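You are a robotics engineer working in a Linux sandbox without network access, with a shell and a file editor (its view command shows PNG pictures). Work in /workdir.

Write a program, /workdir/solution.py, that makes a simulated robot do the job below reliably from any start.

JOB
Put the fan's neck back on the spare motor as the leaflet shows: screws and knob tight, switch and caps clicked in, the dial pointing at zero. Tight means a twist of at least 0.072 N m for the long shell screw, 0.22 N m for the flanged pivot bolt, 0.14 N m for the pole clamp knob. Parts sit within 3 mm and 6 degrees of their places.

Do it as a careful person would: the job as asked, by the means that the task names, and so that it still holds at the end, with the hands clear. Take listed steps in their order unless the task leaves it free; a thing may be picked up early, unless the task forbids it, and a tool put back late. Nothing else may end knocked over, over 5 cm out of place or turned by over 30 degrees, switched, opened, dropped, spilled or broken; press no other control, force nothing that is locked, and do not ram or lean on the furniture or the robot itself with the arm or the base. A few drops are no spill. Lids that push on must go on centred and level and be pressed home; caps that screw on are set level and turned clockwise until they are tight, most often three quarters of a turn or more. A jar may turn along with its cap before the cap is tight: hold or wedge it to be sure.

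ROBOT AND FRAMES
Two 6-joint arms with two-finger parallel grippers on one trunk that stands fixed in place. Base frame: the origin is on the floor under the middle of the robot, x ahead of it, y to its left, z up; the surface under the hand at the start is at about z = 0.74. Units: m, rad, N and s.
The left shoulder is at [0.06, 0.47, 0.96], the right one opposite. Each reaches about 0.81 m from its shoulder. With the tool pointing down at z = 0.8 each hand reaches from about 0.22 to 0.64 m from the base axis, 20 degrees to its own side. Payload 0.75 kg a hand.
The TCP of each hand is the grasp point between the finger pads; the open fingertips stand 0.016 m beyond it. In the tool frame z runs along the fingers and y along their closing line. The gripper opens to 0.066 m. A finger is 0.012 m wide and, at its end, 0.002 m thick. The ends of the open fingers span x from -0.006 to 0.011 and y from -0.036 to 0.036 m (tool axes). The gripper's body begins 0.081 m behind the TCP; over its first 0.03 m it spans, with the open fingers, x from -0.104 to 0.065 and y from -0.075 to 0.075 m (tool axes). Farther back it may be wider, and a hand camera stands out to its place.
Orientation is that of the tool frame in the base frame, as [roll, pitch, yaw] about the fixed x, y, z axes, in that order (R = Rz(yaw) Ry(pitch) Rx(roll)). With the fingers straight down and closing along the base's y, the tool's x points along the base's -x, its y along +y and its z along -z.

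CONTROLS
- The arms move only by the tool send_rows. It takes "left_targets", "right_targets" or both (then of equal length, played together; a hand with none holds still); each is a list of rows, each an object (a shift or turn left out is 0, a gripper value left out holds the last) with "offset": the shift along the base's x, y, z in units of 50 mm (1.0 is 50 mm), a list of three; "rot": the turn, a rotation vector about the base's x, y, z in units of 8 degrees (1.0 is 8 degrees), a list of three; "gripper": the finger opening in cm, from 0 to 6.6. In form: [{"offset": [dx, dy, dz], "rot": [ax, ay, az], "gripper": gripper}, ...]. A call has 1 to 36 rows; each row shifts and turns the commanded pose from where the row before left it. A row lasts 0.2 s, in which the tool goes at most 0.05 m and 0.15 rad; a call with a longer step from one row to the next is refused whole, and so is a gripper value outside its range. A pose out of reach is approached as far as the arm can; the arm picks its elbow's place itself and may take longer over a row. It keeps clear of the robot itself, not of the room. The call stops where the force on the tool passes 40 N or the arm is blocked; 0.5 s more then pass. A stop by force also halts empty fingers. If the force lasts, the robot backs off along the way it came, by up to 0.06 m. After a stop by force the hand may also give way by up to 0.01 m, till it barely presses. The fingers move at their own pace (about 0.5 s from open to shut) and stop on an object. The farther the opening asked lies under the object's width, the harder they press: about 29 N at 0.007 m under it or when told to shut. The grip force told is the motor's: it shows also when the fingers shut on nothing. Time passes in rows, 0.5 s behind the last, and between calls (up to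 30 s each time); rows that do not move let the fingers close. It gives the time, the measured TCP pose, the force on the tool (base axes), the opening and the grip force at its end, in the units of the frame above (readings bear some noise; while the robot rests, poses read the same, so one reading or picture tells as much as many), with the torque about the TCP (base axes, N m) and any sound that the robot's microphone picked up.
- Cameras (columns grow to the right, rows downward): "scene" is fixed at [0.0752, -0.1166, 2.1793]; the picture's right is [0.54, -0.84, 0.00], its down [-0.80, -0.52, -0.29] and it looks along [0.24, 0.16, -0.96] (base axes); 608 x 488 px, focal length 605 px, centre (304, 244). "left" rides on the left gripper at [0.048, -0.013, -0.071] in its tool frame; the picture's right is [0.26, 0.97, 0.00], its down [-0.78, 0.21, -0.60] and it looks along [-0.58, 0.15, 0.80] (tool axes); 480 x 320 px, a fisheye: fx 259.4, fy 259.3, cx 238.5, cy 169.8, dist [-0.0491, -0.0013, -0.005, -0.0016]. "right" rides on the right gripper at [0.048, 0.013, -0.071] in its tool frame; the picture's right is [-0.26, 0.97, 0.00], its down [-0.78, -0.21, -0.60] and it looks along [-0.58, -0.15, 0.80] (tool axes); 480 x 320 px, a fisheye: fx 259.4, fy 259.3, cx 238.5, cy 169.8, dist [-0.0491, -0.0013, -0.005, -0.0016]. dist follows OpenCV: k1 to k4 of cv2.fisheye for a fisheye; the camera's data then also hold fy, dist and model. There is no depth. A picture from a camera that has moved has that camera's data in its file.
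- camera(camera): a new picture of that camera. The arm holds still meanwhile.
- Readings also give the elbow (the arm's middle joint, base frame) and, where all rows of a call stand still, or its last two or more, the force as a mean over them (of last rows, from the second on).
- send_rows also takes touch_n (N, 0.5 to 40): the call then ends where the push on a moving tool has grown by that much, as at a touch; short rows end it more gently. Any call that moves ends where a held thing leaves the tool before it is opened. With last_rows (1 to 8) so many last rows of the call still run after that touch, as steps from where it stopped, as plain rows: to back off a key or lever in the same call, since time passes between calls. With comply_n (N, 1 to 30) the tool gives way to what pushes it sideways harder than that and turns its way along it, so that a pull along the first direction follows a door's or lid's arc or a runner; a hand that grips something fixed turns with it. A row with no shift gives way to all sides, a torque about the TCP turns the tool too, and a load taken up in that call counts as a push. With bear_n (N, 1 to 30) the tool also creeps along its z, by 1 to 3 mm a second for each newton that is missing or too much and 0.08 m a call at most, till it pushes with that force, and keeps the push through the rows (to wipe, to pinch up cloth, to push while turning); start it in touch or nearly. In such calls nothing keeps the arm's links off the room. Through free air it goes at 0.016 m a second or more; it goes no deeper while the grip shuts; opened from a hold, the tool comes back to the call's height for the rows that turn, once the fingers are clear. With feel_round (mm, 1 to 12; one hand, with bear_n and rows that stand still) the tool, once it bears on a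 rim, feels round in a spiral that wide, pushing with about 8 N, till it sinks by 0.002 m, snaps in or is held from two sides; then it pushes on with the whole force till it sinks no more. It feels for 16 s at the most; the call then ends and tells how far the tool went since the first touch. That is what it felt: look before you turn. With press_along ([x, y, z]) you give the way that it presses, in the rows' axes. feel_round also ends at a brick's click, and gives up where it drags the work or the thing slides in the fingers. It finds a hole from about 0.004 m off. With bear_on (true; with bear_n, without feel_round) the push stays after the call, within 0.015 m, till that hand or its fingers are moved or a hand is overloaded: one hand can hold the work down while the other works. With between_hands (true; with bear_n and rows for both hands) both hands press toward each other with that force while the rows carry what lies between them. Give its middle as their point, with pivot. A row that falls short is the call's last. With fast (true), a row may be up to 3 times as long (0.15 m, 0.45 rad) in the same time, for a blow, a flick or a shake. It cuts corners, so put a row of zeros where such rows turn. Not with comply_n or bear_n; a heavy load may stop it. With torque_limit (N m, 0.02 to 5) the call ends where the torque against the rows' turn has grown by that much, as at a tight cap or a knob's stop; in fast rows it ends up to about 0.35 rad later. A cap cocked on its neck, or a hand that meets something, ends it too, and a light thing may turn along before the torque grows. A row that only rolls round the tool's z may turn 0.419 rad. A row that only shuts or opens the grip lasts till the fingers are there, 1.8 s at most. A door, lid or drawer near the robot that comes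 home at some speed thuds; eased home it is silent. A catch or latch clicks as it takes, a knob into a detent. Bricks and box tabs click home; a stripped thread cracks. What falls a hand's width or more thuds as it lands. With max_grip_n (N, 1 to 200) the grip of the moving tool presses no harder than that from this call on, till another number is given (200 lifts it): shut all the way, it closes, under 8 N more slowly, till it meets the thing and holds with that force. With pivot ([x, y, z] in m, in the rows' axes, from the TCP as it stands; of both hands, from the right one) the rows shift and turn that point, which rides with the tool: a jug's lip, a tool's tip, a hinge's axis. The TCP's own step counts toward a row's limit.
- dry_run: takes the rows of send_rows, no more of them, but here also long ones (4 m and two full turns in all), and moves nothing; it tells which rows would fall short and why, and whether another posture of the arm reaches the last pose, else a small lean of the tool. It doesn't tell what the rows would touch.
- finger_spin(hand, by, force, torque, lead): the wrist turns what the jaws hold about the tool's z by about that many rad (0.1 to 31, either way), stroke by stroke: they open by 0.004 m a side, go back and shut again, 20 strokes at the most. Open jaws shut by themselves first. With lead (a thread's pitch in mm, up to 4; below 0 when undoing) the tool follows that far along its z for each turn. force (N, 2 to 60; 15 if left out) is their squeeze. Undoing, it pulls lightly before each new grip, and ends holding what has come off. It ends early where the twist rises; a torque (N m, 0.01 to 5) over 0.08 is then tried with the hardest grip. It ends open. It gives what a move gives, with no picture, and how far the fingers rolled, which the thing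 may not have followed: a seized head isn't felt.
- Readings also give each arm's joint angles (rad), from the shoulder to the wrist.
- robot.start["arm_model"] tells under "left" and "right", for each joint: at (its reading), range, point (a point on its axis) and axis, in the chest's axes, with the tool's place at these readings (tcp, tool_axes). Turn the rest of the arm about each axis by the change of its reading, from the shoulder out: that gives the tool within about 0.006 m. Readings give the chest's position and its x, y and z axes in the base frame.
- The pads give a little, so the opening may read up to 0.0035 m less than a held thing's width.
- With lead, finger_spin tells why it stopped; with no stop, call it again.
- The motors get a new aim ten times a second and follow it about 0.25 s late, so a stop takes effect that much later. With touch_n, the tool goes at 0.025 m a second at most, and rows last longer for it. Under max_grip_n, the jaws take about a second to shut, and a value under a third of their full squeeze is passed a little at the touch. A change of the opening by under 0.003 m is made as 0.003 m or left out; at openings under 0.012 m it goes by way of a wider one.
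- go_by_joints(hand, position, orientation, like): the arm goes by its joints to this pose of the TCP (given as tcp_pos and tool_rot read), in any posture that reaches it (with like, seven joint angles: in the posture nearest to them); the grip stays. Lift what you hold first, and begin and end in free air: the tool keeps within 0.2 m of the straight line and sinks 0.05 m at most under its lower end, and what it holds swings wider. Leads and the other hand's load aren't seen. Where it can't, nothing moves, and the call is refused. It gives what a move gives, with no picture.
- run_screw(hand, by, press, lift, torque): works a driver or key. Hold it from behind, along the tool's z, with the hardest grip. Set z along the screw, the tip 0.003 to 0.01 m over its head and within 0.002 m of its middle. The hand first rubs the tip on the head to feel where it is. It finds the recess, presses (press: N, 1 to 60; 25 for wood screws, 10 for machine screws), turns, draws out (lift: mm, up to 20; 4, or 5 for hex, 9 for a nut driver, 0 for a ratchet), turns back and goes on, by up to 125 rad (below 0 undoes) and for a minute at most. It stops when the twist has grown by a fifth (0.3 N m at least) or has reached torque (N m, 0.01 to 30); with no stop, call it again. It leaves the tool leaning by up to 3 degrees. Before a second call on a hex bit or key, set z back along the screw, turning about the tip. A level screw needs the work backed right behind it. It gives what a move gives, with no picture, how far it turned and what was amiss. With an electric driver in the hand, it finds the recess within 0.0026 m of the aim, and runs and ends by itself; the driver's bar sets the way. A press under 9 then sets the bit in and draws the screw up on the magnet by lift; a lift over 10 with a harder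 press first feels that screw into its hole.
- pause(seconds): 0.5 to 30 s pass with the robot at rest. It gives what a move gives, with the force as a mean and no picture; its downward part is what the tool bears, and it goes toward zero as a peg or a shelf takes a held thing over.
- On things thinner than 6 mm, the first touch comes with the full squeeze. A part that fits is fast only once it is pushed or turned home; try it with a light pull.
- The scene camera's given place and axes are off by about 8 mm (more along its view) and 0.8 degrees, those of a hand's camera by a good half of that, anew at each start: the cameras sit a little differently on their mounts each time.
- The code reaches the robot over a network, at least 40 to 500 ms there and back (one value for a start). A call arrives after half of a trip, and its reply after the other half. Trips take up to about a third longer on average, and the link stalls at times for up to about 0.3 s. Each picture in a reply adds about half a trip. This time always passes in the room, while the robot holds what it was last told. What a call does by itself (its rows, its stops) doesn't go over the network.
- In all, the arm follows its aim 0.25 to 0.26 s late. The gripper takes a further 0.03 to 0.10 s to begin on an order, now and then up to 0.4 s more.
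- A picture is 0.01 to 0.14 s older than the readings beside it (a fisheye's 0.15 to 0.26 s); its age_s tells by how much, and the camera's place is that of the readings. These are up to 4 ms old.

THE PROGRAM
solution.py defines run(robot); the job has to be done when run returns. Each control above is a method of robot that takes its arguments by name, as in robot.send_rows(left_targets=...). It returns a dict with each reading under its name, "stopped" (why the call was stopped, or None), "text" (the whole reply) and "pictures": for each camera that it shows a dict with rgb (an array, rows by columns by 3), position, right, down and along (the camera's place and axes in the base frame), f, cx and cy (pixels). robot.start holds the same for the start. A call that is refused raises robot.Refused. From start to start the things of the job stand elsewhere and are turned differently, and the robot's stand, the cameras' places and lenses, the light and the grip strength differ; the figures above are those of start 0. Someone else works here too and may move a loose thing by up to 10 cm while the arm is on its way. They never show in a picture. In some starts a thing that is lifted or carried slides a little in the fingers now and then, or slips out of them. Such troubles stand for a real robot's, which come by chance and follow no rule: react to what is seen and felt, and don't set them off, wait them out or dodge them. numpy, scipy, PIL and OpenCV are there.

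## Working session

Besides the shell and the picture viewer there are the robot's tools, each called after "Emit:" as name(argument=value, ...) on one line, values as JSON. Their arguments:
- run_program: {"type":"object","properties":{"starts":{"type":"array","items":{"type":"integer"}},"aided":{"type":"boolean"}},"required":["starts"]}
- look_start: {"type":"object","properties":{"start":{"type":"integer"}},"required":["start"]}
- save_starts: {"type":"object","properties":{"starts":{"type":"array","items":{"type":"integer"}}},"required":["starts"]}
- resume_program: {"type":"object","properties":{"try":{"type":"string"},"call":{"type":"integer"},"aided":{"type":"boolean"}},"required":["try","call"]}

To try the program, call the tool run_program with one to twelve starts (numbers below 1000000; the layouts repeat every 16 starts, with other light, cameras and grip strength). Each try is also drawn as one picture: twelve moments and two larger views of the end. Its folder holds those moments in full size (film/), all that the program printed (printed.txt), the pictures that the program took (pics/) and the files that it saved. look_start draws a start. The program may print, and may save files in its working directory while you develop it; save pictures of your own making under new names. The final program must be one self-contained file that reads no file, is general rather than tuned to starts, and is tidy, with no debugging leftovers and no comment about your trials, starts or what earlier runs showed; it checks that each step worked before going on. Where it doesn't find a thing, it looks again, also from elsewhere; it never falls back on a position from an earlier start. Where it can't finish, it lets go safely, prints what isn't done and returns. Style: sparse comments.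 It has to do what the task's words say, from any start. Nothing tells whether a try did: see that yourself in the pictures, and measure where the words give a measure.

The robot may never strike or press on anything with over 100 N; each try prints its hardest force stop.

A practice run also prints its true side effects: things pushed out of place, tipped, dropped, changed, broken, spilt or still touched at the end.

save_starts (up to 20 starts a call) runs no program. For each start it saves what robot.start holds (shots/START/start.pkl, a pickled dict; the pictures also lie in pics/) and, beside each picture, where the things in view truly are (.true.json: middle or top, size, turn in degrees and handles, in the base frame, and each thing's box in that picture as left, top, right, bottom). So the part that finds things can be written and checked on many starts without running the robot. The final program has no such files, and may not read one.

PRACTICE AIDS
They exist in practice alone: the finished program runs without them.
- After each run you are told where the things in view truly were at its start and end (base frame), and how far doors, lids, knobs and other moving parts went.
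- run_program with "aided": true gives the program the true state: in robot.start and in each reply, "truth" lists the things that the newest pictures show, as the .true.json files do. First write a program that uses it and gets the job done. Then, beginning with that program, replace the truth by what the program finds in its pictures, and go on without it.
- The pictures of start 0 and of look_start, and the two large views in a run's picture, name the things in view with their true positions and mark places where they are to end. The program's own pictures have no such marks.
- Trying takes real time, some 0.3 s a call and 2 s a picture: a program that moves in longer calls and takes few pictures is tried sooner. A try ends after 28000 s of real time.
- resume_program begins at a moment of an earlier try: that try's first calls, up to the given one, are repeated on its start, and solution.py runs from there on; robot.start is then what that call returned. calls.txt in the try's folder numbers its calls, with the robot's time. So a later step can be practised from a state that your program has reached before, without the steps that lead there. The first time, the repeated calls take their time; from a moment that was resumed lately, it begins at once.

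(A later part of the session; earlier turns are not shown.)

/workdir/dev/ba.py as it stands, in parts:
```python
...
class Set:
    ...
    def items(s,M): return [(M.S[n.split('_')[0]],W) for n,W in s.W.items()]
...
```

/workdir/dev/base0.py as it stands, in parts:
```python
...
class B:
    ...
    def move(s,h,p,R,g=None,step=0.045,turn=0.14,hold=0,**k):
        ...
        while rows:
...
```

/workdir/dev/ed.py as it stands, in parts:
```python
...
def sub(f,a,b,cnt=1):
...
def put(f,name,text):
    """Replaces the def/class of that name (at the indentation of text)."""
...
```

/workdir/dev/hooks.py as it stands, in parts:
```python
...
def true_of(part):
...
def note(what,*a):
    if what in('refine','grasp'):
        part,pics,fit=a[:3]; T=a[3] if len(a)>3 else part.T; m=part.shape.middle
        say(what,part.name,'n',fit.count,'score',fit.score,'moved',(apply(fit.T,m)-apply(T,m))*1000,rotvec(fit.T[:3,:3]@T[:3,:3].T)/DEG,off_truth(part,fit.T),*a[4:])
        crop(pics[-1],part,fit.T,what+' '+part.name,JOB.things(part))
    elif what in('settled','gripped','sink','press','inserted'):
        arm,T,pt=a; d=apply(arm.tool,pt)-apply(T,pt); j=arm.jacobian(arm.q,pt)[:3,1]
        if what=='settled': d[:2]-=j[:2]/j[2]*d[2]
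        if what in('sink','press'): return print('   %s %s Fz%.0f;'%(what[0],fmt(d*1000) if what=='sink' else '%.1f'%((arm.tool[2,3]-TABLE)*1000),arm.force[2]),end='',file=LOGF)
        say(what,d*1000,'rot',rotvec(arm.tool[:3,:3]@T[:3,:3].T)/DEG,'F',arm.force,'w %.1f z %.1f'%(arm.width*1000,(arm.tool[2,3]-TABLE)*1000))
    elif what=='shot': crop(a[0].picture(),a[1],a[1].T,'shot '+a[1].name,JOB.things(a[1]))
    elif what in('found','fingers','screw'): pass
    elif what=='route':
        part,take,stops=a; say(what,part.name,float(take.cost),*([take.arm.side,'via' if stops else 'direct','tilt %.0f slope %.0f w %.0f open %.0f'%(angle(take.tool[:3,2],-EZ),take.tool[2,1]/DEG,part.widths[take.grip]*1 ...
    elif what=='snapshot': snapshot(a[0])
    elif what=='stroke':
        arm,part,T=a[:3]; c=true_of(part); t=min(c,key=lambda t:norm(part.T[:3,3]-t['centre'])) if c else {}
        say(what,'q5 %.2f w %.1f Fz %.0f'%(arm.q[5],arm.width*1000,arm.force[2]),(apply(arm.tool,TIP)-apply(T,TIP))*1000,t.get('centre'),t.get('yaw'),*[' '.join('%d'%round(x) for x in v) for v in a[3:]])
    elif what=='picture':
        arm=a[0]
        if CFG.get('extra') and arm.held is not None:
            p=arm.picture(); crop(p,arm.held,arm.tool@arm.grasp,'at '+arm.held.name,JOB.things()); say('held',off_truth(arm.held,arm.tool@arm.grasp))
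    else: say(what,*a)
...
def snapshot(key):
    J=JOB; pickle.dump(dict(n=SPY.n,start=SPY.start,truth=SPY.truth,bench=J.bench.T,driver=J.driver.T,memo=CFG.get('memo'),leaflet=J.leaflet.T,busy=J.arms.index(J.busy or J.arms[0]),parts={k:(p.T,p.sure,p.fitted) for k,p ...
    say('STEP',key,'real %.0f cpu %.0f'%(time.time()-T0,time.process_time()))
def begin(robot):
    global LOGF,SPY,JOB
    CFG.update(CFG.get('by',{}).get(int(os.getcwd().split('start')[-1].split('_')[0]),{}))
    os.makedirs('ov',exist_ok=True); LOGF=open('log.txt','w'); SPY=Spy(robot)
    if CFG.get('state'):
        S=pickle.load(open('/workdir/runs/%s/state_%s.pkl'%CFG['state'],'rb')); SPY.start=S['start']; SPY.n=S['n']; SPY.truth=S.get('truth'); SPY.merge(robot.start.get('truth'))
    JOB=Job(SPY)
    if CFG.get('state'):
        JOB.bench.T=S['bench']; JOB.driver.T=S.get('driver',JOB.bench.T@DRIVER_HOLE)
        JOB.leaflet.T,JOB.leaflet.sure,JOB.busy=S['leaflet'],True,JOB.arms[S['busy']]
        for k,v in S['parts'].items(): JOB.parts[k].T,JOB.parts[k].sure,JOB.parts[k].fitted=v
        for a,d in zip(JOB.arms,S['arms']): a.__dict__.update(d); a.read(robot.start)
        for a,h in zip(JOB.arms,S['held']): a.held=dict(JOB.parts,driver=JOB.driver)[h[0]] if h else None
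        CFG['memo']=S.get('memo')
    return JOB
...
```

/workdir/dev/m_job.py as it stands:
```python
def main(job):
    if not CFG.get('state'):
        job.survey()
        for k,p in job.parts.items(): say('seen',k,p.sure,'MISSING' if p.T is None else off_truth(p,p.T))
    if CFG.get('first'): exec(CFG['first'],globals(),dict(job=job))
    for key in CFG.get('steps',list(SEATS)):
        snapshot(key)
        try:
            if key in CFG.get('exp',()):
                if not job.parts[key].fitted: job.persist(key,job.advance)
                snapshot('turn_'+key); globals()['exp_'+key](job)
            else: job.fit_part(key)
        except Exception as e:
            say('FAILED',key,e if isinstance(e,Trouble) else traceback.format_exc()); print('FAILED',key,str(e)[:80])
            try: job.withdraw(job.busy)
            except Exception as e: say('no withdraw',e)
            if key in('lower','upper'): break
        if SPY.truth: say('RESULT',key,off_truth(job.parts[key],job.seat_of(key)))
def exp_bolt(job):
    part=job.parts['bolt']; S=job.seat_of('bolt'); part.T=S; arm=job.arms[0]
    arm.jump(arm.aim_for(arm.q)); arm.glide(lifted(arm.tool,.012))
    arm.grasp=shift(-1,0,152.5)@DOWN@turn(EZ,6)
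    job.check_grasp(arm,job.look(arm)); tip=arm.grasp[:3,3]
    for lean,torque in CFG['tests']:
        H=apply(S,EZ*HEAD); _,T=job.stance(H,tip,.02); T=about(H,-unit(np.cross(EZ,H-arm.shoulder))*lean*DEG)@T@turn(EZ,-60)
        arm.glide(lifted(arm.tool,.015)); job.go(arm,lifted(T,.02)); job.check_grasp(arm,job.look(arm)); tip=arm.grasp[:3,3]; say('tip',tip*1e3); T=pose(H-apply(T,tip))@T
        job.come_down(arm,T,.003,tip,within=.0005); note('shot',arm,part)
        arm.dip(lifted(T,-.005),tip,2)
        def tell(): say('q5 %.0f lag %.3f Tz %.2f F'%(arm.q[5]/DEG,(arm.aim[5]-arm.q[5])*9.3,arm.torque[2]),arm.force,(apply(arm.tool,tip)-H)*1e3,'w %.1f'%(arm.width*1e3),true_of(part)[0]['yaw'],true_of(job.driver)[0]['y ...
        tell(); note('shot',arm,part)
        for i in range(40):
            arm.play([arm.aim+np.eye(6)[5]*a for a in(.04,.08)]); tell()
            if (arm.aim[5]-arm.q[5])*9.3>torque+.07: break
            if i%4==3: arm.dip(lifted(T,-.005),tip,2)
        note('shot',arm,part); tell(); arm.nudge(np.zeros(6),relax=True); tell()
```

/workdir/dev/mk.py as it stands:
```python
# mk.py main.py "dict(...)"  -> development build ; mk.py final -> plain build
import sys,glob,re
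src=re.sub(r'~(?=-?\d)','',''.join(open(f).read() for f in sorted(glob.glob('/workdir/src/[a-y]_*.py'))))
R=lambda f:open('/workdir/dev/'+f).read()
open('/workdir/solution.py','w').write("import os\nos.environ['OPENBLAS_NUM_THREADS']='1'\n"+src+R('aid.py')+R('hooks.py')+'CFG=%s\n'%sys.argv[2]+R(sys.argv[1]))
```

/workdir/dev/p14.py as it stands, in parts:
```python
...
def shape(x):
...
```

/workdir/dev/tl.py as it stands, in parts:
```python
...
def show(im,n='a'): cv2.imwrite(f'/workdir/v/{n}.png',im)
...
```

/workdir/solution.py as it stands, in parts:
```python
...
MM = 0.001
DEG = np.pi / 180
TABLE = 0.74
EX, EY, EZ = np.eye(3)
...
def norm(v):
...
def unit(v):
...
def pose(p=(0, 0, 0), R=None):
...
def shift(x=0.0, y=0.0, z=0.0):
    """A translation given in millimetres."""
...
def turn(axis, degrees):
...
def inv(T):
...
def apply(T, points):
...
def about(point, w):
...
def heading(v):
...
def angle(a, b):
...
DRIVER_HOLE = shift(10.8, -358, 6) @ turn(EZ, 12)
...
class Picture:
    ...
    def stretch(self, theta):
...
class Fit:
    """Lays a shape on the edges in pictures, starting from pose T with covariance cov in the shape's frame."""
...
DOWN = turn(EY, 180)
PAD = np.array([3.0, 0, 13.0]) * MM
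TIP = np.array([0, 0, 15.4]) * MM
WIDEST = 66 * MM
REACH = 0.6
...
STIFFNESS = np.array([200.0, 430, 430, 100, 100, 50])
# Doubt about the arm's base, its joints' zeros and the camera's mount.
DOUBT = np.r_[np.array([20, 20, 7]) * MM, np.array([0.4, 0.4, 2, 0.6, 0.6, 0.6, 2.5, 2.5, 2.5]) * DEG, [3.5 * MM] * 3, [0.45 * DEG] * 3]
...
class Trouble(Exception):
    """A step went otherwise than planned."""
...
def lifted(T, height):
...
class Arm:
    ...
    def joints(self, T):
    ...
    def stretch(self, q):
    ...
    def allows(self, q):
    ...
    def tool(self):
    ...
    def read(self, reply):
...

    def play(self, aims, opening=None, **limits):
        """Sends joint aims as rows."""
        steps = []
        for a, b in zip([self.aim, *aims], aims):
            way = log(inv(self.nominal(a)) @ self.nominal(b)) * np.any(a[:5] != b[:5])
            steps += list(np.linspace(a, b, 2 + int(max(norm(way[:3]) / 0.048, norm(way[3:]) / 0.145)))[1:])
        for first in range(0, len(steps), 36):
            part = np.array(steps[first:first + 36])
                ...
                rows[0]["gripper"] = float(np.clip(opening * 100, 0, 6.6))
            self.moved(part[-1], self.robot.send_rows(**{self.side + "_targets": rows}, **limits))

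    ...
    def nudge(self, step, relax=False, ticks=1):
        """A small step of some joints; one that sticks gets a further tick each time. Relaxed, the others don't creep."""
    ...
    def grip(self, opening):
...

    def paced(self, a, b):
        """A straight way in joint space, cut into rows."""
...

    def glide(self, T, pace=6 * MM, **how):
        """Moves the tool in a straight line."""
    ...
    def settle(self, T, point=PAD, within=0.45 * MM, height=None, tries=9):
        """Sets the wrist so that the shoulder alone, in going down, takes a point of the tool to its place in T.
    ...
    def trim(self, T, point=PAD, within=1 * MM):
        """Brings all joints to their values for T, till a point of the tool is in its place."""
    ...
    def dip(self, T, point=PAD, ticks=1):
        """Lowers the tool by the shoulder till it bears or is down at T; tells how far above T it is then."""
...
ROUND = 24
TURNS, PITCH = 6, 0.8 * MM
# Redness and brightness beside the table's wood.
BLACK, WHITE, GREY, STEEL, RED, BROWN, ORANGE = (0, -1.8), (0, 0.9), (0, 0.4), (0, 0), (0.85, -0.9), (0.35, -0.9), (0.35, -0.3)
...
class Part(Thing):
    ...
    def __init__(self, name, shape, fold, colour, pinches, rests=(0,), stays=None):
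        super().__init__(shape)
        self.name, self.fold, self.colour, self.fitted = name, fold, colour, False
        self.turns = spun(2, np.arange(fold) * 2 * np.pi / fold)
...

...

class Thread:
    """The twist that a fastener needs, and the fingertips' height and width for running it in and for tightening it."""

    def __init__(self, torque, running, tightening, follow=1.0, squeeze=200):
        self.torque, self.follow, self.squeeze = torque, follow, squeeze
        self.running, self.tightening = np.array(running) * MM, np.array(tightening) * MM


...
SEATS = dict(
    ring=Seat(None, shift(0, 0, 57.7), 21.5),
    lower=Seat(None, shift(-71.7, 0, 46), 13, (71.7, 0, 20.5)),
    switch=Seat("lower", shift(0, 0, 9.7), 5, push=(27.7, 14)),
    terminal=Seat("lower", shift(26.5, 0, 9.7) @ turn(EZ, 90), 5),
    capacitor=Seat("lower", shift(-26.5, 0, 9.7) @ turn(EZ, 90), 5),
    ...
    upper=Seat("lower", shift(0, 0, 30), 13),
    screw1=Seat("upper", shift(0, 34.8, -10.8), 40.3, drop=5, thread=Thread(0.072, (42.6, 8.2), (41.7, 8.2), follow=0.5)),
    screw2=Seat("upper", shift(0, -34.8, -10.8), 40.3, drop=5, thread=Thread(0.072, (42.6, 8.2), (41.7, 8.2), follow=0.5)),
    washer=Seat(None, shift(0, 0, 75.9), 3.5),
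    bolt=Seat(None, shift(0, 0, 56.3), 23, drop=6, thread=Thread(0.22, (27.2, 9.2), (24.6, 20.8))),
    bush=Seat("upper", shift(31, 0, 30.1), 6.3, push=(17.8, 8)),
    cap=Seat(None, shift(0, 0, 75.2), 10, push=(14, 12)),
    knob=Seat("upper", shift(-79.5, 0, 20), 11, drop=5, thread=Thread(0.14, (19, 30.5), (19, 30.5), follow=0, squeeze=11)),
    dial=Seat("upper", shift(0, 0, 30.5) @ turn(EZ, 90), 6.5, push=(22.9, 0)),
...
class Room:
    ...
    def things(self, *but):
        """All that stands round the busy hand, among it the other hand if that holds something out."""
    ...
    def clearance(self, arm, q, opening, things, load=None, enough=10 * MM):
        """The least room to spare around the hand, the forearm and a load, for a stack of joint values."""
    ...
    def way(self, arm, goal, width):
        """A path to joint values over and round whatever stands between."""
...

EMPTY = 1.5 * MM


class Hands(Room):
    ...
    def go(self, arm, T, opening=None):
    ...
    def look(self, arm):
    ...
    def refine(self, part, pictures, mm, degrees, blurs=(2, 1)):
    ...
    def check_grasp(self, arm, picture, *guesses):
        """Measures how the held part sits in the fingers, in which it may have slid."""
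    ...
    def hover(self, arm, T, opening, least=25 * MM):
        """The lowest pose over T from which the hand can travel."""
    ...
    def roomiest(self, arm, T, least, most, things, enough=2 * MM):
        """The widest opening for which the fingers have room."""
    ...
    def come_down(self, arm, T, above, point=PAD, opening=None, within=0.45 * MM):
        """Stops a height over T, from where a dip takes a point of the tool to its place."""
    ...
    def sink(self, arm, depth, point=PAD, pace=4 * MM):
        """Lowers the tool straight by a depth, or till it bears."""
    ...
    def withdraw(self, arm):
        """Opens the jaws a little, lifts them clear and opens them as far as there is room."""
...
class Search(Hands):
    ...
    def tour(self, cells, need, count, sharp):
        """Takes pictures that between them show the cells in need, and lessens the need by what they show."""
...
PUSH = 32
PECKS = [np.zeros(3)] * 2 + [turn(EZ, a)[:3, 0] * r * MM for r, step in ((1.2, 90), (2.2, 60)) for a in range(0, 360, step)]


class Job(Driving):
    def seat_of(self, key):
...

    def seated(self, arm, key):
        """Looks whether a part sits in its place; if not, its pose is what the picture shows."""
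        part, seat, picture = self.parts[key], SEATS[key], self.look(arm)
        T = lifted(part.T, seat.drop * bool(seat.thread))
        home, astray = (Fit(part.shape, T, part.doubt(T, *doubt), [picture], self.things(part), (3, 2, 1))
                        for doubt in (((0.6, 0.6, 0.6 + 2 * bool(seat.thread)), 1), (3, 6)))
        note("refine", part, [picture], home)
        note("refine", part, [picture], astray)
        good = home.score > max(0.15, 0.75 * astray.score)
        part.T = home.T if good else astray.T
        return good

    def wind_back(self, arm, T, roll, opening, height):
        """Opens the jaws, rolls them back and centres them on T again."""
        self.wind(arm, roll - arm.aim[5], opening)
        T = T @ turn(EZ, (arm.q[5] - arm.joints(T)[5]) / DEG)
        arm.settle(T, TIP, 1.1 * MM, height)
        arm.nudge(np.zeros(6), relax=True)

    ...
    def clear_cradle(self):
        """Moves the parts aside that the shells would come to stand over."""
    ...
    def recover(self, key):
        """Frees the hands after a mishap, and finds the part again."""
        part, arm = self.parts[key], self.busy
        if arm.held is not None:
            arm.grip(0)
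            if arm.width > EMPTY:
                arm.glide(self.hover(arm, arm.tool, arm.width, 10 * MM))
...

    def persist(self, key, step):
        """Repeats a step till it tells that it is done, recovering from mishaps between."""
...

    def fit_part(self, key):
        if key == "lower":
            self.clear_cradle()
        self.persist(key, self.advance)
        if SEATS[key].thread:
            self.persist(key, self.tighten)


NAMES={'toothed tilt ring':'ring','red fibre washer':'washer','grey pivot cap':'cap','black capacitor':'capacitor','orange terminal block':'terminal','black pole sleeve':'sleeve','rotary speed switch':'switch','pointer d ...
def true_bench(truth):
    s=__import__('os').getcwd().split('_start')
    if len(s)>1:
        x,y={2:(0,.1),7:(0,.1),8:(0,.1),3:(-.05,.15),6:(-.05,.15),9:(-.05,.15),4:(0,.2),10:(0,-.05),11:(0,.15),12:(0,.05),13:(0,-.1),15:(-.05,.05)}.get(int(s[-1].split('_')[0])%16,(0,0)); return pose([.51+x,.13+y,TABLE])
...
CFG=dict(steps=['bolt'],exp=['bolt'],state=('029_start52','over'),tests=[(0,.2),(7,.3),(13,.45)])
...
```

```bash
cd /workdir/dev; export OMP_NUM_THREADS=1 OPENBLAS_NUM_THREADS=1; cp -r ../src ../src_031; cat > ../src/i_driver.py <<'E'


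# ---------------------------------------------------------------- the screwdriver

COLLAR, HANDLE, SUNK = 109 * MM, 150 * MM, 64 * MM
STROKE = 1.5 * np.pi


class Driving(Search):
    """The right hand fetches the screwdriver by its collar; the left one, which reaches the neck, takes it from behind."""

    meeting = collar_grip = None

    def stance(self, point, tip=TIP, hover=30 * MM, arms=None):
        """The arm and the pose with which a tip of the tool reaches a point most upright."""
        for lean in np.arange(0, 30, 0.5):
            for arm in sorted(arms or self.arms, key=lambda arm: norm(point - arm.shoulder)):
                T = pose(point) @ turn(EZ, heading(point - arm.shoulder)) @ turn(EY, -lean) @ DOWN @ pose(-tip)
                if arm.stretch(arm.joints(lifted(T, hover))) < REACH - 2 * MM:
                    return arm, T
        raise Trouble("that lies out of reach")

    def first_free(self, arm, tools, moves, things, load=None, enough=15 * MM):
        """The first of some tool poses that leaves the hand room, also after each of some moves, or else the roomiest."""
        spare = np.full(len(tools), enough)
        for poses in (tools, *(move(tools) for move in moves)):
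            q = arm.joints(poses)
            ok = arm.allows(q) & (arm.stretch(q) < REACH - 12 * MM) & (np.abs(q[:, 5]) < 2.8) & (q[:, 4] > 0.5) & (spare > 0)
            spare[~ok] = -1
            if ok.any():
                spare[ok] = np.minimum(spare[ok], self.clearance(arm, q[ok], 50 * MM, things, load, enough))
        if spare.max() < 0:
            raise Trouble("there is no room to handle the screwdriver")
        return tools[spare.argmax()]

    def clasp(self, arm, T, back, point):
        """Takes the screwdriver at T, coming along the fingers."""
        driver, height = self.driver, apply(inv(self.driver.T) @ T, point)[2]
        self.go(arm, T @ pose(-back * EZ), WIDEST)
        if self.refine(driver, [self.look(arm)], (2, 2, 1), (1.5, 1.5, 5), (3, 2, 1)).score < 0.25:
            raise Trouble("the screwdriver isn't where it was")
        T = pose(apply(driver.T, height * EZ) - apply(T, point)) @ T
        arm.glide(T, 12 * MM, opening=46 * MM)
        arm.trim(T, point)
        arm.grip(0)
        note("gripped", arm, T, point)
        if arm.width < 15 * MM:
            raise Trouble("the screwdriver isn't in the fingers")
        grasp = inv(arm.tool) @ driver.T
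        arm.held, arm.grasp = driver, pose(-apply(grasp, height * EZ) * EY) @ grasp

    def unclasp(self, arm, back):
        arm.grip(46 * MM)
        arm.held = None
        arm.glide(arm.tool @ pose(-back * EZ), 12 * MM)

    def hold_out(self, arm, T):
        self.go(arm, T)
        self.check_grasp(arm, self.look(arm))
        self.driver.T, self.busy = arm.tool @ arm.grasp, self.arms[arm is self.arms[0]]

    def draw_driver(self):
        """Lifts the screwdriver out of its block with the right hand."""
        arm = self.busy = self.arms[1]
        collar = pose(apply(self.driver.T, COLLAR * EZ))
        tools = np.array([collar @ turn(EZ, yaw) @ turn(EY, -tilt) @ turn(EX, 180) @ pose(-PAD)
                          for tilt in (70, 64, 58) for yaw in (98, 90, 82, 10, 0)])
        T = self.first_free(arm, tools, (lambda T: lifted(T, 90 * MM), lambda T: T @ shift(z=-55)), self.things(self.driver), enough=8 * MM)
        self.clasp(arm, T, 55 * MM, PAD)
        T, self.collar_grip = arm.tool, inv(arm.grasp)
        for height, pace in ((5, 1.5), (15, 2), (35, 3), (65, 4), (90, 6)):
            arm.glide(lifted(T, height * MM), pace * MM, free=False)
        self.check_grasp(arm, self.look(arm))

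    def pass_left(self):
        left, right = self.arms
        held = pose(R=right.tool[:3, :3]) @ pose(-right.grasp[:3, 3])
        tools = np.array([pose([x, y, TABLE + z]) @ turn(EZ, yaw - heading(held[:3, 2])) @ held for z in (0.07, 0.09)
                          for x, y in ((0.28, 0.03), (0.24, 0.02), (0.3, 0.08), (0.22, -0.01)) for yaw in (125, 115, 135)])
        load = apply(right.grasp, self.driver.points)
        self.hold_out(right, self.first_free(right, tools, (lambda T: T @ shift(z=-55),), self.things(), load))
        self.meeting = self.driver.T
        tools = self.driver.T @ self.driver.turns @ pose(HANDLE * EZ) @ DOWN
        self.clasp(left, self.first_free(left, tools, (lambda T: T @ shift(z=-85),), self.things(self.driver)), 85 * MM, TIP)
        self.unclasp(right, 55 * MM)
        self.check_grasp(left, self.look(left))

    def pass_right(self):
        left, right = self.arms
        self.hold_out(left, self.meeting @ inv(left.grasp))
        self.clasp(right, self.driver.T @ self.collar_grip, 55 * MM, PAD)
        self.unclasp(left, 85 * MM)
        self.check_grasp(right, self.look(right))

    def sheathe_driver(self):
        """Lowers the screwdriver into its block with the right hand."""
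        arm, home = self.arms[1], self.bench.T @ DRIVER_HOLE
        self.go(arm, lifted(home @ inv(arm.grasp), 88 * MM))
        for aside in PECKS:
            self.check_grasp(arm, self.look(arm))
            T, tip = pose(1.5 * aside) @ home @ inv(arm.grasp), arm.grasp[:3, 3]
            arm.glide(lifted(T, SUNK + 3 * MM), 3 * MM)
            arm.trim(lifted(T, SUNK + 3 * MM), tip)
            note("gripped", arm, T, tip)
            self.sink(arm, arm.height(T, tip) - 2 * MM, tip, 7 * MM)
            note("inserted", arm, T, tip)
            if arm.height(T, tip) < SUNK - 20 * MM:
                self.driver.T = home
                return self.unclasp(arm, 55 * MM)
            arm.glide(lifted(T, SUNK + 12 * MM))
        raise Trouble("the screwdriver doesn't go into its block")

    def wield_driver(self):
        left, right = self.arms
        if left.held is None:
            if right.held is None:
                self.draw_driver()
            self.pass_left()
        return left

    def stow_driver(self):
        left, right = self.arms
        if left.held is not None:
            self.pass_right()
        if right.held is not None:
            self.sheathe_driver()
            if self.refine(self.driver, [self.look(right)], (2, 2, 1), (1.5, 1.5, 5), (3, 2, 1)).score < 0.25:
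                raise Trouble("the screwdriver doesn't stand in its block")
        return True

    def screw_down(self, arm, part, thread, engage):
        """Turns a fastener stroke by stroke, the last of the way in small steps, till the wrist feels it tight."""
        goal = 1.4 * thread.torque + 0.08
        for _ in range(20):
            left = max(thread.turns - part.wound, 0)
            point = engage(left * thread.pitch)
            part.wound += STROKE / (2 * np.pi)
            if left > 1.1:
                arm.roll(STROKE, point)
                note("stroke", arm, part, point)
                continue
            twists = [0]
            while arm.q[5] < STROKE / 2 + 0.5 * (twists[-1] > 0.1):
                arm.roll(max(0.33 * (1 - twists[-1] / goal), 0.04), point)
                twists.append(max(arm.twist(), 0))
                if twists[-1] > goal:
                    note("stroke", arm, part, point, np.array(twists) * 100, [arm.torque[2] * 100])
                    return arm.nudge(np.zeros(6), relax=True)
            note("stroke", arm, part, point, np.array(twists) * 100)
        raise Trouble(f"the {part.name} doesn't get tight")

    def drive(self, part, seat, thread):
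        """Screws a part down with the screwdriver."""
        arm, head = self.wield_driver(), apply(seat, EZ * thread.head)
        upright = self.stance(head, EZ * arm.grasp[2, 3], 18 * MM, [arm])[1] @ turn(EZ, -STROKE / 2 / DEG)

        def engage(gap):
            tip = arm.grasp[:3, 3]
            if arm.q[5] > 0:
                arm.glide(lifted(arm.tool, 9 * MM), free=False)
                arm.roll(-STROKE / 2 - arm.q[5], tip)
            self.check_grasp(arm, self.look(arm))
            tip = arm.grasp[:3, 3]
            T = pose(head + gap * EZ - apply(upright, tip)) @ upright
            self.come_down(arm, T, 3 * MM, tip, within=0.6 * MM)
            arm.dip(lifted(T, -7 * MM), tip, 2)
            note("stroke", arm, part, tip, tip * 1e3)
            return tip

        self.go(arm, lifted(upright, 18 * MM))
        self.screw_down(arm, part, thread, engage)
        arm.glide(self.hover(arm, arm.tool, arm.width, 15 * MM), free=False)

    def twirl(self, part, seat, thread):
        """Screws a part down with the fingers."""
        (arm, T), opening = self.stance(apply(seat, EZ * thread.head)), part.widths[0] + 11 * MM
        T = T @ turn(EZ, -STROKE / 2 / DEG)

        def engage(gap):
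            if arm.q[5] > 0:
                arm.grip(opening)
                arm.roll(-STROKE / 2 - arm.q[5])
                arm.settle(lifted(T, gap / 2), TIP, 0.8 * MM, 1.2 * MM)
            arm.grip(0)
            if arm.width < part.widths[0] - 8 * MM:
                raise Trouble(f"the {part.name} isn't in the fingers")
            return TIP

        self.go(arm, lifted(T, 30 * MM), opening)
        self.come_down(arm, lifted(T, 2.5 * MM), 0, TIP, opening, 0.8 * MM)
        self.screw_down(arm, part, thread, engage)
        self.withdraw(arm)
E
python - <<'E'
from ed import *
for n in ('wind_back','wind'): put('j',n,'')
put('j','tighten','''
    def tighten(self, key):
        part, thread = self.parts[key], SEATS[key].thread
        (self.twirl if key == "knob" else self.drive)(part, self.seat_of(key), thread)
        part.T = self.seat_of(key)
        return True
''')
put('j','seated','''
    def seated(self, arm, key):
        """Looks whether a part sits in its place, in doubt from other sides too; if not, its pose is what the pictures show."""
        part, seat, pictures = self.parts[key], SEATS[key], [self.look(arm)]
        T = lifted(part.T, seat.drop * bool(seat.thread))
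        for again in (True, False):
            home, astray = (Fit(part.shape, T, part.doubt(T, *doubt), pictures, self.things(part), (3, 2, 1))
                            for doubt in (((0.6, 0.6, 0.6 + 2 * bool(seat.thread)), 1), (3, 6)))
            note("refine", part, pictures, home)
            note("refine", part, pictures, astray)
            near = norm(apply(astray.T - T, part.shape.middle)) < 2.5 * MM and angle(astray.T[:3, 2], T[:3, 2]) < 5
            good = home.score > max(0.15, 0.75 * astray.score) or near and astray.score > 0.2
            if good or not again:
                part.T = home.T if good else astray.T
                return good
            top = np.r_[apply(T, part.shape.middle)[:2], apply(T, part.points)[:, 2].max() + 15 * MM]
            pictures += self.tour(top[None], np.ones(1), 2, 0.12)
''')
put('j','fit_part','''
    def fit_part(self, key):
        if key == "lower":
            self.clear_cradle()
        if not self.parts[key].fitted:
            self.persist(key, self.advance)
        fasteners = dict(screw2=("screw1", "screw2"), bolt=("bolt",), knob=("knob",)).get(key, ())
        for fastener in fasteners:
            note("snapshot", "turn_" + fastener)
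            self.persist(fastener, self.tighten)
        self.stow_driver()
''')
sub('j','''PECKS = [np.zeros(3)] * 2 + [turn(EZ, a)[:3, 0] * r * MM for r, step in ((1.2, 90), (2.2, 60)) for a in range(0, 360, step)]
''','')
sub('g','''EMPTY = 1.5 * MM
''','''EMPTY = 1.5 * MM
PECKS = [np.zeros(3)] * 2 + [turn(EZ, a)[:3, 0] * r * MM for r, step in ((1.2, 90), (2.2, 60)) for a in range(0, 360, step)]
''')
put('e','Thread','''
class Thread:
    """The twist that a fastener needs, the height at which it is turned, its pitch and the turns that it takes."""

    def __init__(self, torque, head, pitch, turns):
        self.torque, self.head, self.pitch, self.turns = torque, head * MM, pitch * MM, turns
''')
sub('e','Thread(0.072, (42.6, 8.2), (41.7, 8.2), follow=0.5)','Thread(0.072, 43.9, 0.8, 5.8)',0)
sub('e','Thread(0.22, (27.2, 9.2), (24.6, 20.8))','Thread(0.22, 29.3, 1.0, 5.8)')
sub('e','Thread(0.14, (19, 30.5), (19, 30.5), follow=0, squeeze=11)','Thread(0.14, 19.5, 0.8, 3)')
sub('e','TURNS, PITCH = 6, 0.8 * MM\n','')
sub('e','self.name, self.fold, self.colour, self.fitted = name, fold, colour, False','self.name, self.fold, self.colour, self.fitted, self.wound = name, fold, colour, False, 0.0')
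sub('d','''            steps += list(np.linspace(a, b, 2 + int(max(norm(way[:3]) / 0.048, norm(way[3:]) / 0.145)))[1:])''','''            steps += list(np.linspace(a, b, 2 + int(max(norm(way[:3]) / 0.048, norm(way[3:]) / (0.42 if fast else 0.145))))[1:])''')
sub('d',''' * np.any(a[:5] != b[:5])''','')
sub('d','def play(self, aims, opening=None, **limits):','def play(self, aims, opening=None, fast=False):')
sub('d','rows}, **limits))','rows}, fast=fast))')
sub('d','''    def paced(''','''    def roll(self, by, point=TIP):
        """Rolls the hand clockwise about the line from the wrist through a point of the tool."""
        axis = unit(point + EZ * self.links[2])
        q = self.joints(self.tool @ np.array([about(point, axis * a) for a in np.linspace(0, by, 2 + int(abs(by) / 0.34))]))
        self.play(list(self.aim + np.unwrap(q, axis=0)[1:] - q[0]), fast=True)

    def twist(self):
        """The torque with which the hand rolls clockwise, from how far it trails its aim."""
        return (self.aim[5] - self.q[5]) * ROLL_STIFFNESS

    def paced(''')
sub('d','''# Doubt about''','''ROLL_STIFFNESS = 9.3
# Doubt about''')
sub('dev/hooks.py','''arm,part,T=a[:3]; c=true_of(part); t=min(c,key=lambda t:norm(part.T[:3,3]-t['centre'])) if c else {}''','''arm,part,pt=a[:3]; c=true_of(part); key=[k for k,p in JOB.parts.items() if p is part][0]; t=min(c,key=lambda t:norm((true_bench(SPY.truth)@inv(JOB.bench.T)@part.T)[:3,3]-t['centre'])) if c else {}''')
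sub('dev/hooks.py','''(apply(arm.tool,TIP)-apply(T,TIP))*1000,t.get''','''(apply(arm.tool,pt)-apply(JOB.seat_of(key),EZ*SEATS[key].thread.head))*1000,'tw %.2f'%arm.twist(),t.get''')
sub('dev/hooks.py',"memo=CFG.get('memo')","memo=(J.meeting,J.collar_grip,{k:p.wound for k,p in J.parts.items()})")
sub('dev/hooks.py',"        CFG['memo']=S.get('memo')","""        if len(S.get('memo') or ())==3:
            JOB.meeting,JOB.collar_grip,w=S['memo']
            for k in w: JOB.parts[k].wound=w[k]""")
put('dev/m_job.py','exp_bolt','')
sub('dev/m_job.py','''            try: job.withdraw(job.busy)''','''            if any(a.held is job.driver for a in job.arms): break
            try: job.withdraw(job.busy)''')
sub('j','''        part, arm = self.parts[key], self.busy
''','''        part, arm = self.parts[key], self.busy
        if any(arm.held is self.driver for arm in self.arms):
            return arm.glide(lifted(arm.tool, 15 * MM))
''')
E
python mk.py m_job.py "dict()"; python -c "import ast;ast.parse(open('/workdir/solution.py').read())"
```

```text
(no output)
```

Emit:
run_program(starts=[64,65,66,67,68,77], aided=true)

```text
start 64: the program ran to its end; ended at 2658 s after 1415 calls; force stops 5, the hardest at 40 N; side effects: neck long screw2 on the floor; neck driver is still touched; picture: runs/032_start64/film.png
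truly, at the start (base frame, m): toothed tilt ring middle [0.457, -0.153, 0.744], turned -11.0 degrees; lower neck shell middle [0.422, 0.265, 0.757], turned -178.0 degrees; black capacitor middle [0.443, -0.033, 0.755], turned 148.0 degrees; orange terminal block middle [0.651, -0.177, 0.752], turned 129.0 degrees; black pole sleeve middle [0.282, 0.139, 0.756], turned 0.0 degrees; upper neck shell middle [0.369, 0.482, 0.758], turned 23.0 degrees; red fibre washer middle [0.305, -0.096, 0.742], turned -71.0 degrees; rotary speed switch middle [0.507, 0.049, 0.754], turned -71.0 degrees; flanged pivot bolt middle [0.441, 0.069, 0.747], turned 49.0 degrees; grey pivot cap middle [0.361, -0.179, 0.747], turned -90.0 degrees; pointer dial middle [0.364, -0.094, 0.751], turned -29.0 degrees; rubber cord bush middle [0.26, -0.222, 0.749], turned -77.0 degrees; pole clamp knob middle [0.555, -0.134, 0.769], turned -90.0 degrees; yellow cross screwdriver middle [0.519, -0.225, 0.848], turned 83.0 degrees
truly, at the end (base frame, m): toothed tilt ring middle [0.51, 0.13, 0.802], turned 78.0 degrees; lower neck shell middle [0.429, 0.13, 0.803], turned -90.0 degrees; upper neck shell middle [0.409, 0.13, 0.834], turned -90.0 degrees; red fibre washer middle [0.51, 0.13, 0.818], turned -39.0 degrees; rotary speed switch middle [0.438, 0.13, 0.827], turned 91.0 degrees; long shell screw middle [0.438, 0.165, 0.832], turned -136.0 degrees; flanged pivot bolt middle [0.51, 0.13, 0.817], turned -30.0 degrees; grey pivot cap middle [0.361, -0.179, 0.747], turned -90.0 degrees; pointer dial middle [0.364, -0.094, 0.751], turned -29.0 degrees; rubber cord bush middle [0.26, -0.222, 0.749], turned -77.0 degrees; pole clamp knob middle [0.555, -0.134, 0.769], turned -90.0 degrees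; yellow cross screwdriver middle [0.518, -0.228, 0.864], turned 68.0 degrees; leaflet middle [0.703, 0.499, 0.873], turned -81.0 degrees
FAILED screw2 there is no way to take the right shell screw
FAILED bolt the right arm was stopped

start 65: the program ran to its end; ended at 4499 s after 4301 calls; force stops 0; side effects: neck driver is still touched; picture: runs/032_start65/film.png
truly, at the start (base frame, m): toothed tilt ring middle [0.448, -0.105, 0.744], turned -165.0 degrees; lower neck shell middle [0.401, 0.296, 0.757], turned -85.0 degrees; black capacitor middle [0.558, 0.041, 0.755], turned 132.0 degrees; orange terminal block middle [0.471, 0.212, 0.752], turned 23.0 degrees; black pole sleeve middle [0.307, 0.102, 0.756], turned -17.0 degrees; upper neck shell middle [0.347, 0.461, 0.758], turned 145.0 degrees; red fibre washer middle [0.292, -0.098, 0.742], turned -89.0 degrees; rotary speed switch middle [0.479, -0.04, 0.771], turned -48.0 degrees; flanged pivot bolt middle [0.35, -0.188, 0.747], turned -29.0 degrees; grey pivot cap middle [0.451, -0.181, 0.747], turned 92.0 degrees; pointer dial middle [0.366, -0.121, 0.751], turned -176.0 degrees; rubber cord bush middle [0.457, 0.025, 0.749], turned -122.0 degrees; pole clamp knob middle [0.592, -0.212, 0.753], turned -6.0 degrees; yellow cross screwdriver middle [0.519, -0.225, 0.848], turned 83.0 degrees
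truly, at the end (base frame, m): toothed tilt ring middle [0.51, 0.129, 0.802], turned -89.0 degrees; lower neck shell middle [0.4, 0.184, 0.779], turned -119.0 degrees; upper neck shell middle [0.377, 0.213, 0.787], turned -119.0 degrees; red fibre washer middle [0.292, -0.098, 0.742], turned -89.0 degrees; flanged pivot bolt middle [0.35, -0.188, 0.747], turned -29.0 degrees; grey pivot cap middle [0.451, -0.181, 0.747], turned 92.0 degrees; pointer dial middle [0.366, -0.121, 0.751], turned -176.0 degrees; rubber cord bush middle [0.457, 0.025, 0.749], turned -122.0 degrees; pole clamp knob middle [0.592, -0.212, 0.753], turned -6.0 degrees; yellow cross screwdriver middle [0.445, 0.098, 0.942], turned 12.0 degrees; new propeller middle [0.368, -0.616, 0.757], turned -40.0 degrees
FAILED screw2 the right shell screw doesn't get tight

start 66: the program ran to its end; ended at 955 s after 789 calls; force stops 0; side effects: neck driver is still touched; picture: runs/032_start66/film.png
truly, at the start (base frame, m): toothed tilt ring middle [0.543, 0.132, 0.744], turned -62.0 degrees; lower neck shell middle [0.484, 0.416, 0.757], turned -75.0 degrees; black capacitor middle [0.344, -0.026, 0.755], turned -145.0 degrees; orange terminal block middle [0.395, -0.008, 0.752], turned 124.0 degrees; black pole sleeve middle [0.338, 0.413, 0.756], turned 9.0 degrees; upper neck shell middle [0.416, 0.599, 0.758], turned 66.0 degrees; red fibre washer middle [0.347, 0.028, 0.742], turned -106.0 degrees; rotary speed switch middle [0.462, 0.123, 0.754], turned -151.0 degrees; flanged pivot bolt middle [0.506, 0.143, 0.747], turned 95.0 degrees; grey pivot cap middle [0.447, -0.219, 0.747], turned -53.0 degrees; pointer dial middle [0.474, -0.054, 0.751], turned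 -176.0 degrees; rubber cord bush middle [0.27, 0.153, 0.749], turned -150.0 degrees; pole clamp knob middle [0.604, -0.101, 0.753], turned -80.0 degrees; yellow cross screwdriver middle [0.519, -0.125, 0.848], turned 83.0 degrees
truly, at the end (base frame, m): toothed tilt ring middle [0.51, 0.23, 0.802], turned -76.0 degrees; lower neck shell middle [0.429, 0.232, 0.803], turned -91.0 degrees; black pole sleeve middle [0.362, 0.233, 0.815], turned 89.0 degrees; upper neck shell middle [0.408, 0.232, 0.834], turned -91.0 degrees; red fibre washer middle [0.347, 0.028, 0.742], turned -106.0 degrees; rotary speed switch middle [0.438, 0.232, 0.827], turned 89.0 degrees; long shell screw middle [0.438, 0.267, 0.83], turned 20.0 degrees; long shell screw middle [0.437, 0.197, 0.829], turned 29.0 degrees; flanged pivot bolt middle [0.506, 0.143, 0.747], turned 95.0 degrees; pointer dial middle [0.474, -0.054, 0.751], turned -176.0 degrees; rubber cord bush middle [0.27, 0.153, 0.749], turned -150.0 degrees; pole clamp knob middle [0.604, -0.101, 0.753], turned -80.0 degrees; yellow cross screwdriver middle [0.285, 0.036, 0.904], turned 77.0 degrees
FAILED screw2 the screwdriver isn't where it was

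start 67: the program ran to its end; ended at 3987 s after 3700 calls; force stops 0; side effects: neck driver is still touched; picture: runs/032_start67/film.png
truly, at the start (base frame, m): toothed tilt ring middle [0.46, -0.199, 0.744], turned -86.0 degrees; lower neck shell middle [0.344, 0.428, 0.757], turned 116.0 degrees; black capacitor middle [0.279, 0.221, 0.755], turned -24.0 degrees; orange terminal block middle [0.409, 0.213, 0.752], turned -40.0 degrees; black pole sleeve middle [0.391, 0.043, 0.756], turned -176.0 degrees; upper neck shell middle [0.313, 0.626, 0.758], turned 71.0 degrees; red fibre washer middle [0.23, 0.034, 0.742], turned -117.0 degrees; rotary speed switch middle [0.426, 0.125, 0.754], turned 141.0 degrees; flanged pivot bolt middle [0.525, -0.015, 0.747], turned -140.0 degrees; grey pivot cap middle [0.384, -0.057, 0.747], turned -66.0 degrees; pointer dial middle [0.46, 0.033, 0.751], turned -77.0 degrees; rubber cord bush middle [0.297, 0.071, 0.749], turned 103.0 degrees; pole clamp knob middle [0.587, 0.036, 0.753], turned -15.0 degrees; yellow cross screwdriver middle [0.469, -0.075, 0.848], turned 83.0 degrees
truly, at the end (base frame, m): toothed tilt ring middle [0.461, 0.28, 0.802], turned -14.0 degrees; lower neck shell middle [0.379, 0.281, 0.803], turned -90.0 degrees; upper neck shell middle [0.358, 0.281, 0.834], turned -90.0 degrees; red fibre washer middle [0.23, 0.034, 0.742], turned -117.0 degrees; rotary speed switch middle [0.387, 0.281, 0.827], turned 90.0 degrees; long shell screw middle [0.388, 0.316, 0.832], turned 40.0 degrees; long shell screw middle [0.387, 0.246, 0.832], turned -90.0 degrees; flanged pivot bolt middle [0.525, -0.015, 0.747], turned -140.0 degrees; grey pivot cap middle [0.384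, -0.057, 0.747], turned -66.0 degrees; pointer dial middle [0.46, 0.033, 0.751], turned -77.0 degrees; rubber cord bush middle [0.297, 0.071, 0.749], turned 103.0 degrees; pole clamp knob middle [0.587, 0.036, 0.753], turned -15.0 degrees; yellow cross screwdriver middle [0.393, 0.31, 0.963], turned 162.0 degrees; new propeller middle [0.318, -0.466, 0.757], turned -40.0 degrees; cracked propeller middle [0.408, -0.779, 0.874], turned -70.0 degrees; small rear guard middle [0.415, -0.77, 0.855], turned -90.0 degrees
FAILED screw2 the left shell screw doesn't get tight

start 68: the program ran to its end; ended at 907 s after 706 calls; force stops 0; side effects: neck driver is still touched; picture: runs/032_start68/film.png
truly, at the start (base frame, m): toothed tilt ring middle [0.348, -0.101, 0.744], turned -146.0 degrees; lower neck shell middle [0.429, 0.473, 0.757], turned 18.0 degrees; black capacitor middle [0.301, 0.246, 0.755], turned -19.0 degrees; orange terminal block middle [0.466, -0.066, 0.752], turned -158.0 degrees; black pole sleeve middle [0.284, 0.352, 0.756], turned -16.0 degrees; upper neck shell middle [0.46, 0.652, 0.758], turned 91.0 degrees; red fibre washer middle [0.329, -0.028, 0.742], turned -75.0 degrees; rotary speed switch middle [0.482, 0.164, 0.754], turned -4.0 degrees; flanged pivot bolt middle [0.313, 0.07, 0.747], turned -145.0 degrees; grey pivot cap middle [0.411, 0.038, 0.747], turned 62.0 degrees; pointer dial middle [0.399, 0.107, 0.751], turned -79.0 degrees; rubber cord bush middle [0.532, 0.242, 0.749], turned -175.0 degrees; pole clamp knob middle [0.507, 0.113, 0.753], turned -10.0 degrees; yellow cross screwdriver middle [0.519, -0.025, 0.848], turned 83.0 degrees
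truly, at the end (base frame, m): toothed tilt ring middle [0.51, 0.33, 0.802], turned -57.0 degrees; lower neck shell middle [0.429, 0.332, 0.803], turned -91.0 degrees; upper neck shell middle [0.409, 0.332, 0.834], turned -91.0 degrees; red fibre washer middle [0.329, -0.028, 0.742], turned -75.0 degrees; rotary speed switch middle [0.437, 0.332, 0.827], turned 89.0 degrees; long shell screw middle [0.438, 0.367, 0.83], turned 104.0 degrees; long shell screw middle [0.437, 0.297, 0.829], turned -142.0 degrees; flanged pivot bolt middle [0.313, 0.07, 0.747], turned -145.0 degrees; pointer dial middle [0.399, 0.107, 0.751], turned -79.0 degrees; rubber cord bush middle [0.532, 0.242, 0.749], turned -175.0 degrees; pole clamp knob middle [0.507, 0.113, 0.753], turned -10.0 degrees; yellow cross screwdriver middle [0.309, 0.052, 0.905], turned 71.0 degrees; new propeller middle [0.368, -0.416, 0.757], turned -40.0 degrees
FAILED screw2 the screwdriver isn't where it was

start 77: the program ran to its end; ended at 901 s after 634 calls; force stops 0; side effects: neck driver is still touched; picture: runs/032_start77/film.png
truly, at the start (base frame, m): toothed tilt ring middle [0.695, -0.307, 0.744], turned -5.0 degrees; lower neck shell middle [0.494, 0.167, 0.757], turned -82.0 degrees; black capacitor middle [0.384, -0.395, 0.755], turned 152.0 degrees; orange terminal block middle [0.328, 0.12, 0.752], turned 139.0 degrees; black pole sleeve middle [0.663, -0.205, 0.756], turned -48.0 degrees; upper neck shell middle [0.404, 0.382, 0.758], turned 144.0 degrees; red fibre washer middle [0.334, -0.329, 0.742], turned -103.0 degrees; rotary speed switch middle [0.484, -0.085, 0.754], turned -2.0 degrees; long shell screw middle [0.555, -0.142, 0.766], turned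 -90.0 degrees; long shell screw middle [0.555, -0.17, 0.766], turned -90.0 degrees; flanged pivot bolt middle [0.66, -0.267, 0.747], turned -81.0 degrees; grey pivot cap middle [0.385, -0.244, 0.747], turned 70.0 degrees; pointer dial middle [0.5, -0.264, 0.751], turned 38.0 degrees; rubber cord bush middle [0.521, -0.136, 0.749], turned 126.0 degrees; pole clamp knob middle [0.482, -0.19, 0.753], turned 154.0 degrees; yellow cross screwdriver middle [0.519, -0.325, 0.848], turned 83.0 degrees
truly, at the end (base frame, m): toothed tilt ring middle [0.51, 0.03, 0.802], turned -5.0 degrees; lower neck shell middle [0.43, 0.031, 0.803], turned -91.0 degrees; upper neck shell middle [0.41, 0.031, 0.834], turned -91.0 degrees; red fibre washer middle [0.334, -0.329, 0.742], turned -103.0 degrees; rotary speed switch middle [0.439, 0.031, 0.827], turned 178.0 degrees; long shell screw middle [0.439, 0.066, 0.829], turned 170.0 degrees; long shell screw middle [0.438, -0.004, 0.832], turned -74.0 degrees; flanged pivot bolt middle [0.66, -0.267, 0.747], turned -81.0 degrees; grey pivot cap middle [0.385, -0.244, 0.747], turned 70.0 degrees; pointer dial middle [0.5, -0.264, 0.751], turned 38.0 degrees; rubber cord bush middle [0.521, -0.136, 0.749], turned 126.0 degrees; pole clamp knob middle [0.482, -0.19, 0.753], turned 154.0 degrees; yellow cross screwdriver middle [0.448, 0.063, 0.95], turned 82.0 degrees; new propeller middle [0.368, -0.716, 0.757], turned -40.0 degrees
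FAILED screw2 that lies out of reach
```

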